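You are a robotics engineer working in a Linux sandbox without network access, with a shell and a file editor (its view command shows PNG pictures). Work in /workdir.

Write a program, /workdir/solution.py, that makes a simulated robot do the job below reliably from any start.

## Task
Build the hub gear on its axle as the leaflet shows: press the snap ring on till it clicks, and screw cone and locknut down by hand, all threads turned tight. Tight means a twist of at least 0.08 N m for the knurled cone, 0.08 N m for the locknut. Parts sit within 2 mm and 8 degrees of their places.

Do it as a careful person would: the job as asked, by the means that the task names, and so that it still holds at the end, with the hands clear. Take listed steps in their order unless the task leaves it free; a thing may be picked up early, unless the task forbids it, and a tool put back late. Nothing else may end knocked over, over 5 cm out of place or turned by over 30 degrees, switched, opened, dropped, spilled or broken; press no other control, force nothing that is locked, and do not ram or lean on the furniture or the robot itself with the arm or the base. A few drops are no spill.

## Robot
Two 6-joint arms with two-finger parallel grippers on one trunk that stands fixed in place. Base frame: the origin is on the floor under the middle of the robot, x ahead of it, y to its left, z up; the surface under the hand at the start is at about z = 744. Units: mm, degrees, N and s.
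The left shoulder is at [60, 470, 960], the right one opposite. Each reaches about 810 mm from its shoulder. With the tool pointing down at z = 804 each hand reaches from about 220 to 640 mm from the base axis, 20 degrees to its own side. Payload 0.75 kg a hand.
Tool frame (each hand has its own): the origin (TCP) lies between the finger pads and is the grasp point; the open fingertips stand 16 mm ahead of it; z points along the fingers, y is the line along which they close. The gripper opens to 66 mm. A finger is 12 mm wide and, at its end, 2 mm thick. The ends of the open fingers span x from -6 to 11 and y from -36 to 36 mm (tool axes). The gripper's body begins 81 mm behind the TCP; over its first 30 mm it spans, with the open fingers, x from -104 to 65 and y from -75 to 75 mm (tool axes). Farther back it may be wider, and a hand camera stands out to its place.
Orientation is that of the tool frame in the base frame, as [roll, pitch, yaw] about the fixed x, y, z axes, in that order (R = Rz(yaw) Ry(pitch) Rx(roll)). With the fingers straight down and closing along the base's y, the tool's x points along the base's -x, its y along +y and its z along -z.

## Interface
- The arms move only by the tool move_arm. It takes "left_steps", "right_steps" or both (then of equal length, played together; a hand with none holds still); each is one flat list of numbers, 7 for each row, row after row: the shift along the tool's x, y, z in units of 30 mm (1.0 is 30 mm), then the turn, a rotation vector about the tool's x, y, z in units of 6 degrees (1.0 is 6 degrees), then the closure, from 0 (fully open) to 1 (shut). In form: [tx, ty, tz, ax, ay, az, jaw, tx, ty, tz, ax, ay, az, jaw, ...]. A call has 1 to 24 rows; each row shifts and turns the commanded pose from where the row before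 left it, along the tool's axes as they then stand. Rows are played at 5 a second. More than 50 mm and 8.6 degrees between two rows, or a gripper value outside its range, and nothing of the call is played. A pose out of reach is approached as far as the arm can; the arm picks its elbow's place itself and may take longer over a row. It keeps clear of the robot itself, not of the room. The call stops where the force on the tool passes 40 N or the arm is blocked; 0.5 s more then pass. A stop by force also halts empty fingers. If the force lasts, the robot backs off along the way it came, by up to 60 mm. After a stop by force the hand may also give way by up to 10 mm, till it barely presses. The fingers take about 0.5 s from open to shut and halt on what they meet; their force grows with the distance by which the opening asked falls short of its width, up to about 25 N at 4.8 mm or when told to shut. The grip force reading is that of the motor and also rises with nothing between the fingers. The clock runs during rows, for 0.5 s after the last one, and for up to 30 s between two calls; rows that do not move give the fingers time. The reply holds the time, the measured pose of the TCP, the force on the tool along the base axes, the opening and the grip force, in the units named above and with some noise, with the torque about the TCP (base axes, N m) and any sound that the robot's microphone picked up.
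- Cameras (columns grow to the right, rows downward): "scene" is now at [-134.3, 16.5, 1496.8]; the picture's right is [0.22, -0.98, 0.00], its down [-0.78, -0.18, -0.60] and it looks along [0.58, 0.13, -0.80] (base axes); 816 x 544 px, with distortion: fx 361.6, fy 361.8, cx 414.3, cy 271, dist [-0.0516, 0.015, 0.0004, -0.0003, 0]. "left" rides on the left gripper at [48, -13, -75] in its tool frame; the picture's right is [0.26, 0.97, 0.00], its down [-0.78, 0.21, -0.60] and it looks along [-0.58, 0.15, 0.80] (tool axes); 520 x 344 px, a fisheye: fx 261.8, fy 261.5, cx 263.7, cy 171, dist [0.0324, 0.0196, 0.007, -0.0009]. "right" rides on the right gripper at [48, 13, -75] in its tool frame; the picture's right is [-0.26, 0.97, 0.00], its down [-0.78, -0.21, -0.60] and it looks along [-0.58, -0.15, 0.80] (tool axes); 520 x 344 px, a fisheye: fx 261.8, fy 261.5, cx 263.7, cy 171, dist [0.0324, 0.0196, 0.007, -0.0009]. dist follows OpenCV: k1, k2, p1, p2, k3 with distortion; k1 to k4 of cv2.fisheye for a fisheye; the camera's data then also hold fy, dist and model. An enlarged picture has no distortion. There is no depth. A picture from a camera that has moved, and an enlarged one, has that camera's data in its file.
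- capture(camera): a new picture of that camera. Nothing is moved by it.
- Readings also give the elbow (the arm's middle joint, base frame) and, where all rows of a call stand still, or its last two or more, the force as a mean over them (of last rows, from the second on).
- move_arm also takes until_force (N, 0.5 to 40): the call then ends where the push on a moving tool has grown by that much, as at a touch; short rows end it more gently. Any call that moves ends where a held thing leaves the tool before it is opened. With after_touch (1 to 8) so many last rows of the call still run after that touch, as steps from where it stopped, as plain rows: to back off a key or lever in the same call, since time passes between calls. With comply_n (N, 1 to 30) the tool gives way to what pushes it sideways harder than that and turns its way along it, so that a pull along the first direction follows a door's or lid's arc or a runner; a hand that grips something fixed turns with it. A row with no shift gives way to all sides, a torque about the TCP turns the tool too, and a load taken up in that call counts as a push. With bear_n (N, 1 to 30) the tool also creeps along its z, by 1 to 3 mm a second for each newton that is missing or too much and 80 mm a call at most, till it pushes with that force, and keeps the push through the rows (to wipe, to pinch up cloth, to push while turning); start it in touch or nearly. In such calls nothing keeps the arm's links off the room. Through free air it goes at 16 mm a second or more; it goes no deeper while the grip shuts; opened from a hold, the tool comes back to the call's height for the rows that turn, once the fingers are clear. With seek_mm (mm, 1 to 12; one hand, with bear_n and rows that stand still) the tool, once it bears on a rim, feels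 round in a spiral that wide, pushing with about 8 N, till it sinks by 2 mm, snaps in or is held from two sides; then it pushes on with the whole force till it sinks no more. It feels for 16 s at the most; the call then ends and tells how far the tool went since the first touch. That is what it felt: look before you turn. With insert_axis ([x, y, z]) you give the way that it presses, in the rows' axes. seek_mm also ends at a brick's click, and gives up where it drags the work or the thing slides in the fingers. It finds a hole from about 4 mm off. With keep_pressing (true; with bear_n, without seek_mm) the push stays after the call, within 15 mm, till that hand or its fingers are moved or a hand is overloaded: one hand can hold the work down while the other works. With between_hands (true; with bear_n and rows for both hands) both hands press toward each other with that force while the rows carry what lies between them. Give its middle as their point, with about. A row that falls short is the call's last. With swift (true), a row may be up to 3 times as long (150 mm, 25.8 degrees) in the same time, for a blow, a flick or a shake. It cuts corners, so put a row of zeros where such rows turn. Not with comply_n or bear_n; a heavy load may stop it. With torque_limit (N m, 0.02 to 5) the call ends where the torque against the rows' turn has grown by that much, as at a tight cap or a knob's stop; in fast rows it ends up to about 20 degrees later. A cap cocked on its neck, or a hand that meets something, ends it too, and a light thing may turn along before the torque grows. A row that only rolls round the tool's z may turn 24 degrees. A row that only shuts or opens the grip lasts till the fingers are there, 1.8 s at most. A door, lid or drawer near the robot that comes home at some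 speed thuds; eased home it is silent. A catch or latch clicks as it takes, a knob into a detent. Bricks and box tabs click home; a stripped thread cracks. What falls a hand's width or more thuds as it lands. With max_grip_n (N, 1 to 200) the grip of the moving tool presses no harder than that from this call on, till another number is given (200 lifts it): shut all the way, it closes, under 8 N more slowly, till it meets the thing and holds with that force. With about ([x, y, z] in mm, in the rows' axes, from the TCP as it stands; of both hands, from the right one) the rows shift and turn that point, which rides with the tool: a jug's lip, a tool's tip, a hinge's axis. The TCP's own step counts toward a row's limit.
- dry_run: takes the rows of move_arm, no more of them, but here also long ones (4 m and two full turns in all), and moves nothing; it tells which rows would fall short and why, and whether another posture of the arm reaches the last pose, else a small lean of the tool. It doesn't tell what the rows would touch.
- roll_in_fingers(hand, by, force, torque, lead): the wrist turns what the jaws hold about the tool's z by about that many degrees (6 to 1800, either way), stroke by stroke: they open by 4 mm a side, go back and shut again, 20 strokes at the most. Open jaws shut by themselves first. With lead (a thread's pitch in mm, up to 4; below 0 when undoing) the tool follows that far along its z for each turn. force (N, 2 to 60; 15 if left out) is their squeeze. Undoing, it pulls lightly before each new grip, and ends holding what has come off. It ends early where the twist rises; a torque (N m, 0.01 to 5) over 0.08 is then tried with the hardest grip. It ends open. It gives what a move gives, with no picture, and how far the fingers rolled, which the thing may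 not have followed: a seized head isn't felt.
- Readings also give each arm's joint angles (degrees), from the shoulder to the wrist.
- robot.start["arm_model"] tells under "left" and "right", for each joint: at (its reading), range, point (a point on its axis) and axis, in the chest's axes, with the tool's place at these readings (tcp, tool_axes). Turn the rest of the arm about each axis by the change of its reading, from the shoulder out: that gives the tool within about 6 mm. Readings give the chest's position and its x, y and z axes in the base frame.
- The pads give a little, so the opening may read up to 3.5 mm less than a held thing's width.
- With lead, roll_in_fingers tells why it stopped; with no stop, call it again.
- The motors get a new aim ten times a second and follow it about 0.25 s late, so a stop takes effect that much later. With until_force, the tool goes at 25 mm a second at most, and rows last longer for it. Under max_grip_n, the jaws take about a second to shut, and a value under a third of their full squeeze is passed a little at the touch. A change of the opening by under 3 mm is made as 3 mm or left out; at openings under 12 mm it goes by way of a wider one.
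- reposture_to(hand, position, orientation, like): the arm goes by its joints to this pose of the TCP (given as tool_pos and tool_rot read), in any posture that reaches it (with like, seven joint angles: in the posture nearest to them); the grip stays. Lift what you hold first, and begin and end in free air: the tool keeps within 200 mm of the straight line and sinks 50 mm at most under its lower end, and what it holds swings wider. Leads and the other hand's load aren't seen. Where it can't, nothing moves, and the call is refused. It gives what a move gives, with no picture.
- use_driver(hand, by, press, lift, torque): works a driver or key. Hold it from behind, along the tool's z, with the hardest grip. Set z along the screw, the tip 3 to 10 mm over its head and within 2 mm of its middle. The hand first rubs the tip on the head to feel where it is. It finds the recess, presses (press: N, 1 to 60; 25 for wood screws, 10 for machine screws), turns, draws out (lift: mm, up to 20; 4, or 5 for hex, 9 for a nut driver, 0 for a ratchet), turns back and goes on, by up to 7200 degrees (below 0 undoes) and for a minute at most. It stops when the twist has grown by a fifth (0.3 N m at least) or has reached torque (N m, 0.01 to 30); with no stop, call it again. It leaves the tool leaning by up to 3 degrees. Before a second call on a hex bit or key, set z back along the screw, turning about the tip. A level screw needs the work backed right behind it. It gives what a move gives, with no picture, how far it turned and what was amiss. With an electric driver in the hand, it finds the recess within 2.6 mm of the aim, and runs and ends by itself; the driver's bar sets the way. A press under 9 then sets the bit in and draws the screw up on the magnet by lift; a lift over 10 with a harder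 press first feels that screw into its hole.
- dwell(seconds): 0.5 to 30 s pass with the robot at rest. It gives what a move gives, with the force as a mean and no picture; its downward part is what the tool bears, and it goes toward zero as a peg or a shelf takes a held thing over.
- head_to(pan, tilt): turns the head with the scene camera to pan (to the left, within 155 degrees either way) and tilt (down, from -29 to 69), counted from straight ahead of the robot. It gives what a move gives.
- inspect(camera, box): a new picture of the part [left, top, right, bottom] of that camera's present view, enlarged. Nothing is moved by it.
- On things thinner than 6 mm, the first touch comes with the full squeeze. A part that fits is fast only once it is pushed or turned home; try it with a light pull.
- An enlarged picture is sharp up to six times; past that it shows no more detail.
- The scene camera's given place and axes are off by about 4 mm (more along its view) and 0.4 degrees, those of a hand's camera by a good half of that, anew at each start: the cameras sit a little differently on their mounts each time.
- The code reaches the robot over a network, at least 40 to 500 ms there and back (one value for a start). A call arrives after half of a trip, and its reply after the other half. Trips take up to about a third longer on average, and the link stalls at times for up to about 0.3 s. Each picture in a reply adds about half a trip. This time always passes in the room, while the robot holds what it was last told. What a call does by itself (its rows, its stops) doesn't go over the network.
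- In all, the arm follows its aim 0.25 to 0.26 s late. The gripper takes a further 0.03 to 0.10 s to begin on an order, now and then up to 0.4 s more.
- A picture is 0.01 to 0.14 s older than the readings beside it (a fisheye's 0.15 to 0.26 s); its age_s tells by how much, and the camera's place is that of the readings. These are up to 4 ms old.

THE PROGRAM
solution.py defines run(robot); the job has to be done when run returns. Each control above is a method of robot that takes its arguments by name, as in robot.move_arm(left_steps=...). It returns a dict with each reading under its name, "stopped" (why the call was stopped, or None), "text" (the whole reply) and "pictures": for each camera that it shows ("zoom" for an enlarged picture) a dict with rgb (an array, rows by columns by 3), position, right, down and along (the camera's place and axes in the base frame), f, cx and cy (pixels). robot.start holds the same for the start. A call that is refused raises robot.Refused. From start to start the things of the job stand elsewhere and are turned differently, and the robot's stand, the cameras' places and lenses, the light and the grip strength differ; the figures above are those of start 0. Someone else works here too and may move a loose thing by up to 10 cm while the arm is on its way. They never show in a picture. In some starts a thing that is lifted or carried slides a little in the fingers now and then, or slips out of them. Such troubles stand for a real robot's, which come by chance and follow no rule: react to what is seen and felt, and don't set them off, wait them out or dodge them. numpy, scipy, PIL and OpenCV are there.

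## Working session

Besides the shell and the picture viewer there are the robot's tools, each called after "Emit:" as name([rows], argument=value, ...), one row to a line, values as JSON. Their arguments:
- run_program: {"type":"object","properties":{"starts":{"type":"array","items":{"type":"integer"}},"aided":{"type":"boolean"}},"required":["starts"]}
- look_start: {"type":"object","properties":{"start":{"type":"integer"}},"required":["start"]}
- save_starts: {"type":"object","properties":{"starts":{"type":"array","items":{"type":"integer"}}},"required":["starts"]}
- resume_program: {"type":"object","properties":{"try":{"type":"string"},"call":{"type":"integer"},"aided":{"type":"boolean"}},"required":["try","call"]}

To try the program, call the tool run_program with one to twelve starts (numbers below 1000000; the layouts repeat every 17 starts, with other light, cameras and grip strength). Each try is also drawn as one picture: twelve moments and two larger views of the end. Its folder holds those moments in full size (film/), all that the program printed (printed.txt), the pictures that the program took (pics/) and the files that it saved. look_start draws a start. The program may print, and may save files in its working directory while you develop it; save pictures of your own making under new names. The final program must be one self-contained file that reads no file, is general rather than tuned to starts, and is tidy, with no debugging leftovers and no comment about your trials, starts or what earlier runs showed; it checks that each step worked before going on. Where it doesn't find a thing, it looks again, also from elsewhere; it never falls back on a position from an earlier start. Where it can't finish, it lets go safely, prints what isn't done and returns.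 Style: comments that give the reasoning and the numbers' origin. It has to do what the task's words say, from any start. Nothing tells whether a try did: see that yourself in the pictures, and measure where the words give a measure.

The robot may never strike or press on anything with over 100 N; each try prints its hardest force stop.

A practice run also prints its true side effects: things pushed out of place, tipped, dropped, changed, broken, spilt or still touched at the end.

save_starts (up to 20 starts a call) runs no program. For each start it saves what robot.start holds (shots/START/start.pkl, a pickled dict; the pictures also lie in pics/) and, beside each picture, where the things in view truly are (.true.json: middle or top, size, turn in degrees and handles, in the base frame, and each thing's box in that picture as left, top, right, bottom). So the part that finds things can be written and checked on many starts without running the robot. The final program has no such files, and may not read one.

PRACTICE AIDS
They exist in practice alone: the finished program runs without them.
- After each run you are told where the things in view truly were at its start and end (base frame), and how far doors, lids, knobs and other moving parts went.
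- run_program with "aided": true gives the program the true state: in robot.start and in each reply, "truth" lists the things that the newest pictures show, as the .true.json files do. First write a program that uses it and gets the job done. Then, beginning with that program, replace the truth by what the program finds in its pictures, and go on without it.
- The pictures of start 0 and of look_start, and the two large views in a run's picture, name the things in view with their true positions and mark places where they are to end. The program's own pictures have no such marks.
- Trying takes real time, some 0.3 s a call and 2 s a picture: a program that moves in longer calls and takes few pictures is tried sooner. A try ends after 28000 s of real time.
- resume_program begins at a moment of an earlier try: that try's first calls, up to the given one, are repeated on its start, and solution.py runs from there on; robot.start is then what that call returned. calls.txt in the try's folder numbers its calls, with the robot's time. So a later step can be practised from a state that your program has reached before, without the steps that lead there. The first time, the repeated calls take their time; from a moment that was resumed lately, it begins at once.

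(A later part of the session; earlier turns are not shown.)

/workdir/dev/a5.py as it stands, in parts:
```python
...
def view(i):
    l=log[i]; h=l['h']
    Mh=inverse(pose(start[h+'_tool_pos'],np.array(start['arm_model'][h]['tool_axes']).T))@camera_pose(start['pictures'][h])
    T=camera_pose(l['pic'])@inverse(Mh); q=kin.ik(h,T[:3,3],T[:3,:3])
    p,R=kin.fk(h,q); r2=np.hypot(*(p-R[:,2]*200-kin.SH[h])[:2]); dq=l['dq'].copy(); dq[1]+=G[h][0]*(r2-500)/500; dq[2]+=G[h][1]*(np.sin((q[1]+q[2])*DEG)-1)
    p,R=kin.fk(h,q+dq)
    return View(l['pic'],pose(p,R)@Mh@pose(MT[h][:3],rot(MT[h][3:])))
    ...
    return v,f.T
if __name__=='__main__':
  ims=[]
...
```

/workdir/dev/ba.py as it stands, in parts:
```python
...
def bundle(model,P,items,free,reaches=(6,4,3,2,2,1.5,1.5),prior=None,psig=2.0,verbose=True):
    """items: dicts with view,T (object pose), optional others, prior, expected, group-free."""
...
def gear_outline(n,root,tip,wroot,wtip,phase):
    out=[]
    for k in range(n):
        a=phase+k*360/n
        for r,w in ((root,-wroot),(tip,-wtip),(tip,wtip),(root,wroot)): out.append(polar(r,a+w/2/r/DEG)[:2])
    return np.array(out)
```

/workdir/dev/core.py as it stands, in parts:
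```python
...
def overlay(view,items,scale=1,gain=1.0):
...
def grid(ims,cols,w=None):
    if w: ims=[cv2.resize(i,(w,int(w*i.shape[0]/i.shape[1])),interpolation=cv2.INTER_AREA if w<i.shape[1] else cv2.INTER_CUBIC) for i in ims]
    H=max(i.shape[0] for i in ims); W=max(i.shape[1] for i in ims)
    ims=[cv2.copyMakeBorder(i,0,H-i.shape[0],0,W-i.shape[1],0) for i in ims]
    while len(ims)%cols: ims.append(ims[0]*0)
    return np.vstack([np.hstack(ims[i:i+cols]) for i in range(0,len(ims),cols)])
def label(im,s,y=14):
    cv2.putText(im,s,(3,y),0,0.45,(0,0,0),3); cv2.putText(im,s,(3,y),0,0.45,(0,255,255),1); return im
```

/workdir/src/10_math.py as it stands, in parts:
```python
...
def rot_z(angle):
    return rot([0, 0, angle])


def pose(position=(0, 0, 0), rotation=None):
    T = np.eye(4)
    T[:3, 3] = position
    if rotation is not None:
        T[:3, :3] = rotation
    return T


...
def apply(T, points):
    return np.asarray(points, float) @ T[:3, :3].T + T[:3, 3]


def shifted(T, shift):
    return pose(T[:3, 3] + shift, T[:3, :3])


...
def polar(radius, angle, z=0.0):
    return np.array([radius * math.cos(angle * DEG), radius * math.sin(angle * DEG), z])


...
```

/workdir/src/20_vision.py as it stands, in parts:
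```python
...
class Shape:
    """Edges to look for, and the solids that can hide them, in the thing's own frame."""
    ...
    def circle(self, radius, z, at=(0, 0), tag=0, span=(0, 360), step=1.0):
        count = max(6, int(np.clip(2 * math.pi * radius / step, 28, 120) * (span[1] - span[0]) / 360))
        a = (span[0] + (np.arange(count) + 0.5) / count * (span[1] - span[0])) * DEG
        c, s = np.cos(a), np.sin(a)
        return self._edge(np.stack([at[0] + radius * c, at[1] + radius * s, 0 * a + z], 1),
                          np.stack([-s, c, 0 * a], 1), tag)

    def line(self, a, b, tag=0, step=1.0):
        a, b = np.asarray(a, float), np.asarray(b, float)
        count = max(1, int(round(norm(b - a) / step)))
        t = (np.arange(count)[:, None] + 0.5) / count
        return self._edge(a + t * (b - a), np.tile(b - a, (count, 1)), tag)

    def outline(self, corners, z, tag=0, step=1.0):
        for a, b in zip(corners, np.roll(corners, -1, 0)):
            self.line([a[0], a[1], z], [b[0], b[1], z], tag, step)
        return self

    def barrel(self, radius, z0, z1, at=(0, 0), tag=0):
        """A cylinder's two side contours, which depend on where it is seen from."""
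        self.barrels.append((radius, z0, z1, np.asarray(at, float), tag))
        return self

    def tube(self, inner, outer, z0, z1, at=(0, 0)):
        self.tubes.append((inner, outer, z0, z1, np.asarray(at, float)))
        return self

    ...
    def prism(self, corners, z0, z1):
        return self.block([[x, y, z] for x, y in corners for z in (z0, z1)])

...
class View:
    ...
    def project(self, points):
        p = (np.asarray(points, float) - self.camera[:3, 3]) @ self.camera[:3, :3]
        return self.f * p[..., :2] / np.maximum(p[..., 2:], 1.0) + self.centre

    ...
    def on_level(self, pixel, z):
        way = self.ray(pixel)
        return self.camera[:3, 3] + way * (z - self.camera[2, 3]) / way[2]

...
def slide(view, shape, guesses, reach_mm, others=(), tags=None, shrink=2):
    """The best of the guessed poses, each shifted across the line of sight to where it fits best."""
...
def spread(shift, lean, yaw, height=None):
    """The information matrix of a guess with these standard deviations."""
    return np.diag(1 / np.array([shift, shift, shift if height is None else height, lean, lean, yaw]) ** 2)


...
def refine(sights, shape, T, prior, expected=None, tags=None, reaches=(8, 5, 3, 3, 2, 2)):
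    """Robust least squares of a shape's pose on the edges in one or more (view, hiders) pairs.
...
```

View /workdir/m0.png

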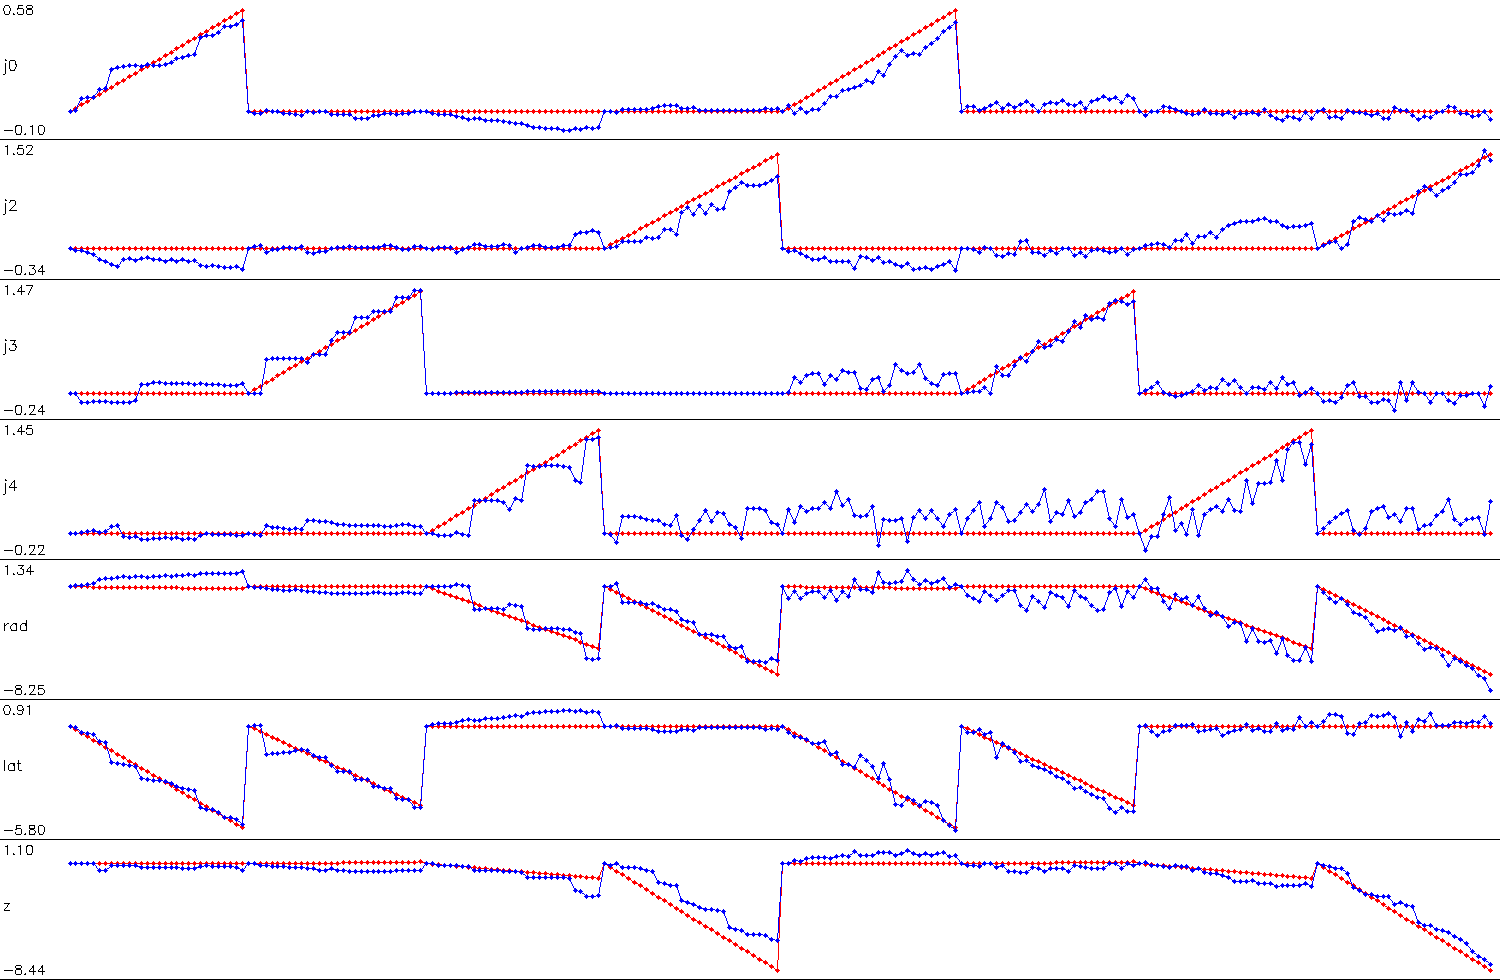

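```bash
cd /workdir
cat > dev/a7.py <<'E'
import sys; sys.path.insert(0,'dev')
from a5 import *
def rep(pts,n):
    return np.vstack([(rot_z(360/n*k)@np.c_[pts,np.zeros(len(pts))].T).T[:,:2] for k in range(n)])
M={}
def model(name,base,yaw,fixed,**P):
    def d(f): M[name]=(f,P,base,yaw,fixed); return f
    return d
@model('cage',744,-91,['top'],ro=15.4,ri=9.6,top=5.,bot=.6,R=12.5,rb=2.,)
def _(P):
    s=Shape().circle(P['ro'],P['top']).circle(P['ri'],P['top']).circle(P['ro'],P['bot']).circle(P['ri'],P['bot']).tube(P['ri'],P['ro'],P['bot'],P['top'])
    for k in range(10): s.circle(P['rb'],P['top'],polar(P['R'],36*k)[:2])
    return s
@model('carrier',748,-90,['top'],ro=29,ri=9.8,top=10.,bot=0,R=16.8,rh=3.1,ro2=29,ri2=9.8)
def _(P):
    s=Shape().circle(P['ro'],P['top']).circle(P['ri'],P['top']).circle(P['ro'],P['bot']).circle(P['ri'],P['bot']).tube(P['ri'],P['ro'],P['bot'],P['top']).barrel(P['ro'],1,9)
    for k in range(3): s.circle(P['rh'],P['top'],polar(P['R'],90+120*k)[:2])
    return s
@model('pin',744,0,['top'],r=2.9,rt=2.1,top=20.,ch=19.2,bot=.8)
def _(P): return Shape().circle(P['rt'],P['top']).circle(P['r'],P['ch']).circle(P['r'],P['bot']).barrel(P['r'],1,19).tube(0,P['r'],P['bot'],P['ch'])
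@model('planet',748,-90,['top'],top=10.,rc=3.75,ri=3.15,zc=9.4,root=7.4,tip=8.5,wr=1.6,wt=1.2)
def _(P): return Shape().circle(P['rc'],P['top']).circle(P['ri'],P['zc']).outline(gear_outline(21,P['root'],P['tip'],P['wr'],P['wt'],0),P['top'],step=.6)
@model('gear ring',744,-98,['top'],ro=29,sh=16,bot=0,rs=24,top=22,rr=11.3,zr=17,ri=5.9,x0=-7.7,x1=7.8,y0=14,y1=15.4,y2=19.6,y3=21.,y4=17,xa=-5.6,xb=-4.4)
def _(P):
    s=Shape().circle(P['ro'],P['sh']).circle(P['ro'],P['bot']).circle(P['rs'],P['top']).circle(P['rs'],P['sh']).circle(P['rr'],P['top']).circle(P['rr'],P['zr']).circle(P['ri'],P['zr']).barrel(P['ro'],1,15)
    s.tube(P['ri'],P['ro'],0,min(P['sh'],P['zr'])).tube(P['rr'],P['rs'],10,P['top'])
    o=np.array([[P['x1'],P['y0']],[P['x1'],P['y4']],[P['xb'],P['y3']],[P['x0'],P['y2']],[P['x0'],P['y1']],[P['xa'],P['y0']]])
    return s.outline(o,P['top'],step=.7).outline(-o,P['top'],step=.7)
@model('pawl',744,143,['top'],top=13,x0=-7.3,x1=7.3,y0=-3.2,y1=-1.9,y2=1.9,y3=3.2,y4=-.8,xa=-5.4,xb=-4.4,bot=0)
def _(P):
    o=np.array([[P['x1'],P['y0']],[P['x1'],P['y4']],[P['xb'],P['y3']],[P['x0'],P['y2']],[P['x0'],P['y1']],[P['xa'],P['y0']]])
    s=Shape().outline(o,P['top'],step=.5).outline(o,P['bot'],step=.5).prism(o,P['bot'],P['top'])
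    for c in o: s.line([*c,1],[*c,12])
    return s
@model('ball ring',744,-89,['top'],ro=29,sh=16.5,bot=0,rs=20.7,top=18,rr=16.3,rr2=15.8,zr=15,ri=9.6)
def _(P):
    return Shape().circle(P['ro'],P['sh']).circle(P['ro'],P['bot']).circle(P['rs'],P['top']).circle(P['rr'],P['top']).circle(P['rr2'],P['zr']).circle(P['ri'],P['zr']).barrel(P['ro'],1,15).tube(P['ri'],P['ro'],0,min(P['zr'],P['sh'])).tube(P['rr'],P['rs'],0,P['top'])
@model('driver',744,-86,['top'],top=22,rt=16.2,rh=17,zc=21,rf=21,zf=11,zb=8,ri=4.9,sw=3.3,sr=15)
def _(P):
    s=Shape().circle(P['ri'],P['top']).circle(P['rf'],P['zf']).circle(P['rf'],P['zb']).tube(0,P['rf'],P['zb'],P['zf']).tube(0,P['rt'],P['zf'],P['top']).barrel(P['rh'],12,20)
    for k in range(3):
        a=90+120*k; s.circle(P['rt'],P['top'],span=(a+13,a+107)).circle(P['rh'],P['zc'],span=(a+13,a+107)).circle(P['rh'],P['zf'],span=(a+13,a+107)); R=rot_z(a)
        s.line(R@[P['sr'],-P['sw'],22],R@[P['sr'],P['sw'],22],step=.5)
        for g in (-1,1): s.line(R@[P['sr'],g*P['sw'],22],R@[15.9,g*P['sw'],22],step=.3)
    return s
@model('dust',752,-90,['top'],top=3,ro=27,ri=17.4,bot=0)
def _(P): return Shape().circle(P['ro'],3).circle(P['ri'],3).circle(P['ro'],P['bot']).tube(P['ri'],P['ro'],P['bot'],3)
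@model('sprocket',753.5,-90,['top'],top=3,tip=28.8,wt=3.6,mid=24.5,wm=5.2,root=22.5,ri=17.3,lw=2.7,lr=15.3)
def _(P):
    s=Shape()
    for k in range(13):
        R=rot_z(180+k*360/13)
        s.line(R@[P['tip'],-P['wt']/2,3],R@[P['tip'],P['wt']/2,3],step=.8)
        for g in (-1,1): s.line(R@[P['tip'],g*P['wt']/2,3],R@[P['mid'],g*P['wm']/2,3],step=.8)
        R=rot_z(180+(k+.5)*360/13); s.line(R@[P['root'],-.8,3],R@[P['root'],.8,3])
    for k in range(3):
        a=90+120*k; s.circle(P['ri'],3,span=(a+10,a+110)); R=rot_z(a); s.line(R@[P['lr'],-P['lw'],3],R@[P['lr'],P['lw'],3],step=.5)
        for g in (-1,1): s.line(R@[P['lr'],g*P['lw'],3],R@[17,g*P['lw'],3],step=.4)
    return s
@model('snap',753.7,-90,['top'],top=1.25,ro=20.3,ri=17.7)
def _(P): return Shape().circle(P['ro'],P['top']).circle(P['ri'],P['top'])
@model('cone',744,0,['top'],top=8,ro=10.8,ri=4.9,rb=11,bot=0)
def _(P): return Shape().circle(P['ro'],8).circle(P['ri'],8).circle(P['rb'],P['bot']).barrel(P['rb'],1,7).tube(0,P['ro'],P['bot'],8)
@model('nut',748,-90,['top'],top=8,ro=7.4,rc=4.9,ri=4.2,zc=7.4,ac=8.6,bot=.6)
def _(P):
    s=Shape().circle(P['ro'],8).circle(P['rc'],8).circle(P['ri'],P['zc']); o=np.array([polar(P['ac'],60*k)[:2] for k in range(6)])
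    s.outline(o,P['bot']).prism(o,P['bot'],7.3)
    for c in o: s.line([*c,1],[*c,7],step=.5)
    return s
@model('clutch',746,-105,['top'],top=12,ro=10.8,ri=5,rn=8,w=2.6,zn=8,bot=0)
def _(P):
    s=Shape().circle(P['ri'],12).circle(P['ro'],P['bot']).barrel(P['ro'],1,7).tube(0,P['ro'],P['bot'],P['zn']).tube(0,P['rn'],0,12)
    for k in range(4):
        a=90*k; R=rot_z(a); s.circle(P['ro'],12,span=(a-13,a+13),step=.6).circle(P['rn'],12,span=(a+21,a+69),step=.6).circle(P['ro'],P['zn'],span=(a+18,a+72),step=.6)
        for g in (-1,1): s.line(R@[7.7,g*P['w'],12],R@[10.4,g*P['w'],12],step=.5)
        s.prism([(R@[x,y,0])[:2] for x in (7,10.4) for y in (-P['w'],P['w'])],0,12)
    return s
if __name__=='__main__':
  ims=[]
  for name in sys.argv[1:] or M:
    f,P,base,yaw,fixed=M[name]; P={k:float(v) for k,v in P.items()}
    items=[]
    for i,l in enumerate(log):
        if l['name']!=name or i in(21,): continue
        v=view(i); b=744 if i in (8,9) else base; S=f(P)
        ys=np.arange(0,360,6) if name in('cage','planet','nut','pawl','clutch') else [yaw]
        gs=[pose([*l['A'][:2],b],rot_z(y)) for y in ys]
        if name=='clutch': gs=[pose([*l['A'][:2],b],rot(polar(12,a))@rot_z(y)) for y in range(0,90,8) for a in range(0,360,45)]
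        sc,T=slide(v,S,gs,9,shrink=3)
        top=apply(T,[0,0,P['top']]); T=shifted(T,v.on_level(v.project(top),b+P['top'])-top)
        lean=8 if name=='clutch' else .15
        T=refine([(v,())],S,T,spread(5,lean,5,.3),reaches=(10,10,8)).T
        items.append(dict(sights=[(v,())],T=T,prior=spread(5,lean,5,.1 if name!='clutch' else 1)))
    print(name,end=': '); free=[k for k in P if k not in fixed]
    P=bundle(f,P,items,free,reaches=(8,8,6,6,4,3,2,2,1.5,1.5))
    it=items[min(1,len(items)-1)]; ims.append(label(overlay(it['sights'][0][0],[(f(P),it['T'])],gain=1.3),name))
  cv2.imwrite('m0.png',grid(ims,4,400))
E
python3 dev/a7.py | sed 's/([0-9.]*)//g'
```

```text
cage: ro=15.34, ri=9.63, bot=1.46, R=12.49, rb=2.27 share 0.92
carrier: ro=28.98, ri=9.74, bot=0.28, R=16.86, rh=3.13, ro2=29.00, ri2=9.80 share 0.90
pin: r=2.99, rt=2.10, ch=18.99, bot=1.01 share 0.89
planet: rc=3.79, ri=3.17, zc=9.37, root=7.38, tip=8.46, wr=1.66, wt=1.30 share 1.00
gear ring: ro=28.96, sh=16.98, bot=-0.08, rs=23.98, rr=11.30, zr=16.96, ri=5.92, x0=-7.81, x1=7.80, y0=13.77, y1=15.21, y2=19.58, y3=21.00, y4=17.01, xa=-5.64, xb=-4.50 share 0.83
pawl: x0=-7.38, x1=7.47, y0=-3.32, y1=-2.06, y2=1.98, y3=3.22, y4=-0.62, xa=-5.44, xb=-4.40, bot=0.93 share 0.92
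ball ring: ro=29.02, sh=15.41, bot=-0.62, rs=21.00, rr=16.51, rr2=16.08, zr=14.90, ri=9.55 share 0.83
driver: rt=16.31, rh=17.21, zc=21.09, rf=20.92, zf=12.00, zb=8.00, ri=4.89, sw=3.25, sr=15.05 share 0.90
dust: ro=27.01, ri=17.34, bot=0.18 share 0.81
sprocket: tip=28.80, wt=3.60, mid=24.44, wm=5.03, root=22.36, ri=17.31, lw=2.73, lr=15.24 share 0.99
snap: ro=20.33, ri=17.74 share 0.91
cone: ro=10.99, ri=4.88, rb=11.15, bot=0.76 share 0.23
nut: ro=7.33, rc=4.92, ri=4.30, zc=8.08, ac=8.60, bot=0.50 share 0.27
clutch: ro=10.90, ri=4.89, rn=7.45, w=2.81, zn=8.03, bot=0.87 share 0.80
```

View /workdir/m0.png

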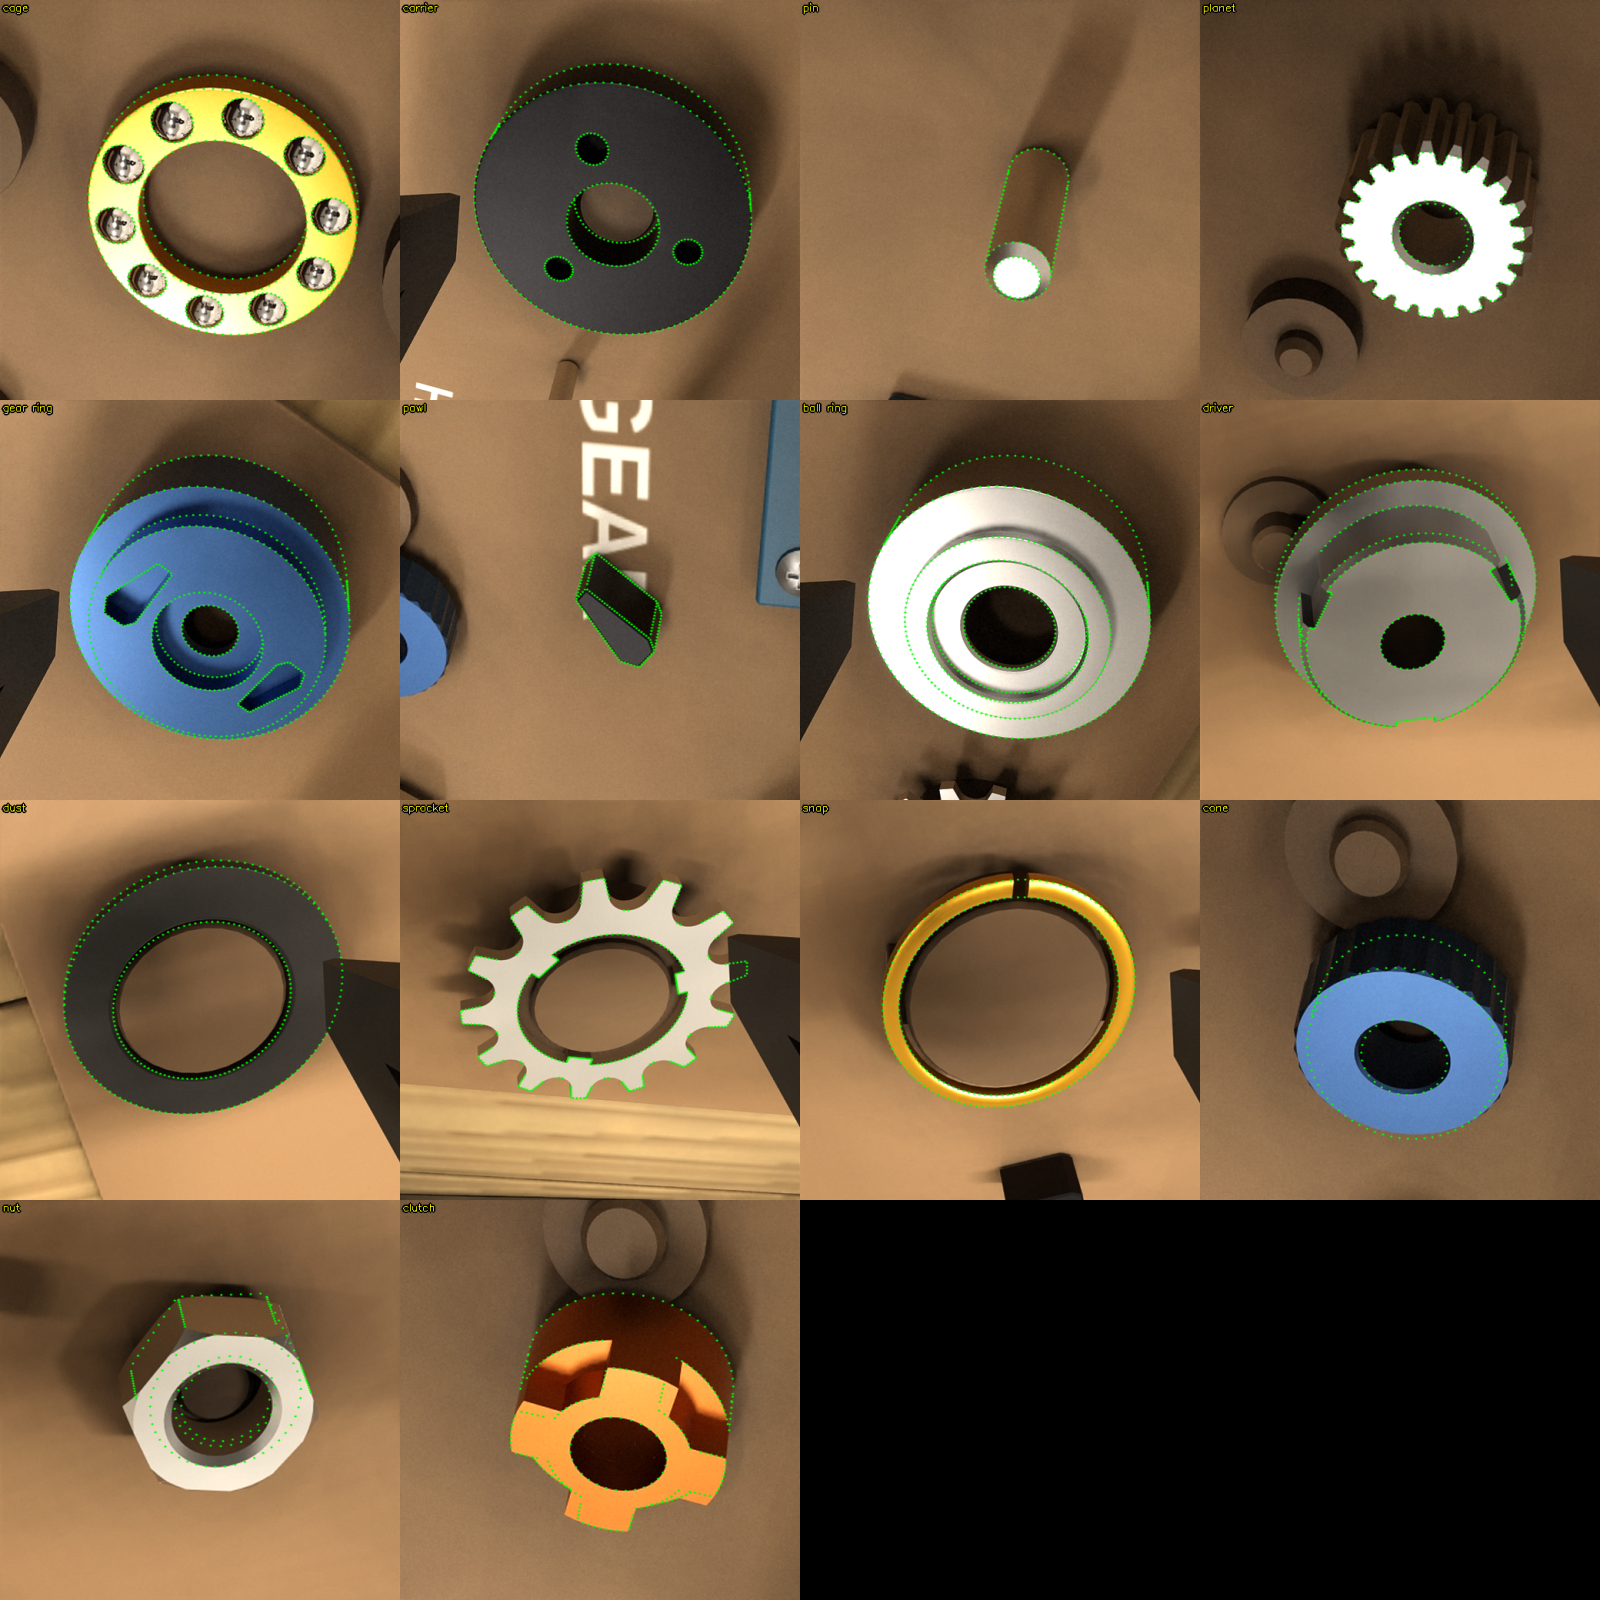

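```bash
cd /workdir; ls; ls src dev runs; wc -l src/* dev/*.py
```

```text
dev
m0.png
m1.png
pics
runs
shots
solution.py
src
start0
dev:
__pycache__
a1.py
a2.py
a3.py
a4.py
a5.py
a6.py
a7.py
ba.py
basefits.pkl
basefits2.pkl
core.py
kin.py
mont.py
pio.py
plot.py

runs:
002_start0
003_start0
004_start0
005_start0
006_start0
006_start1
006_start3
007_start0
008_start0
008_start1
008_start3
008_start4
009_start0

src:
10_math.py
20_vision.py
   85 src/10_math.py
  275 src/20_vision.py
    9 dev/a1.py
   28 dev/a2.py
   27 dev/a3.py
   35 dev/a4.py
   33 dev/a5.py
   54 dev/a6.py
   97 dev/a7.py
   42 dev/ba.py
   22 dev/core.py
   69 dev/kin.py
   13 dev/mont.py
   12 dev/pio.py
   15 dev/plot.py
  816 total
```

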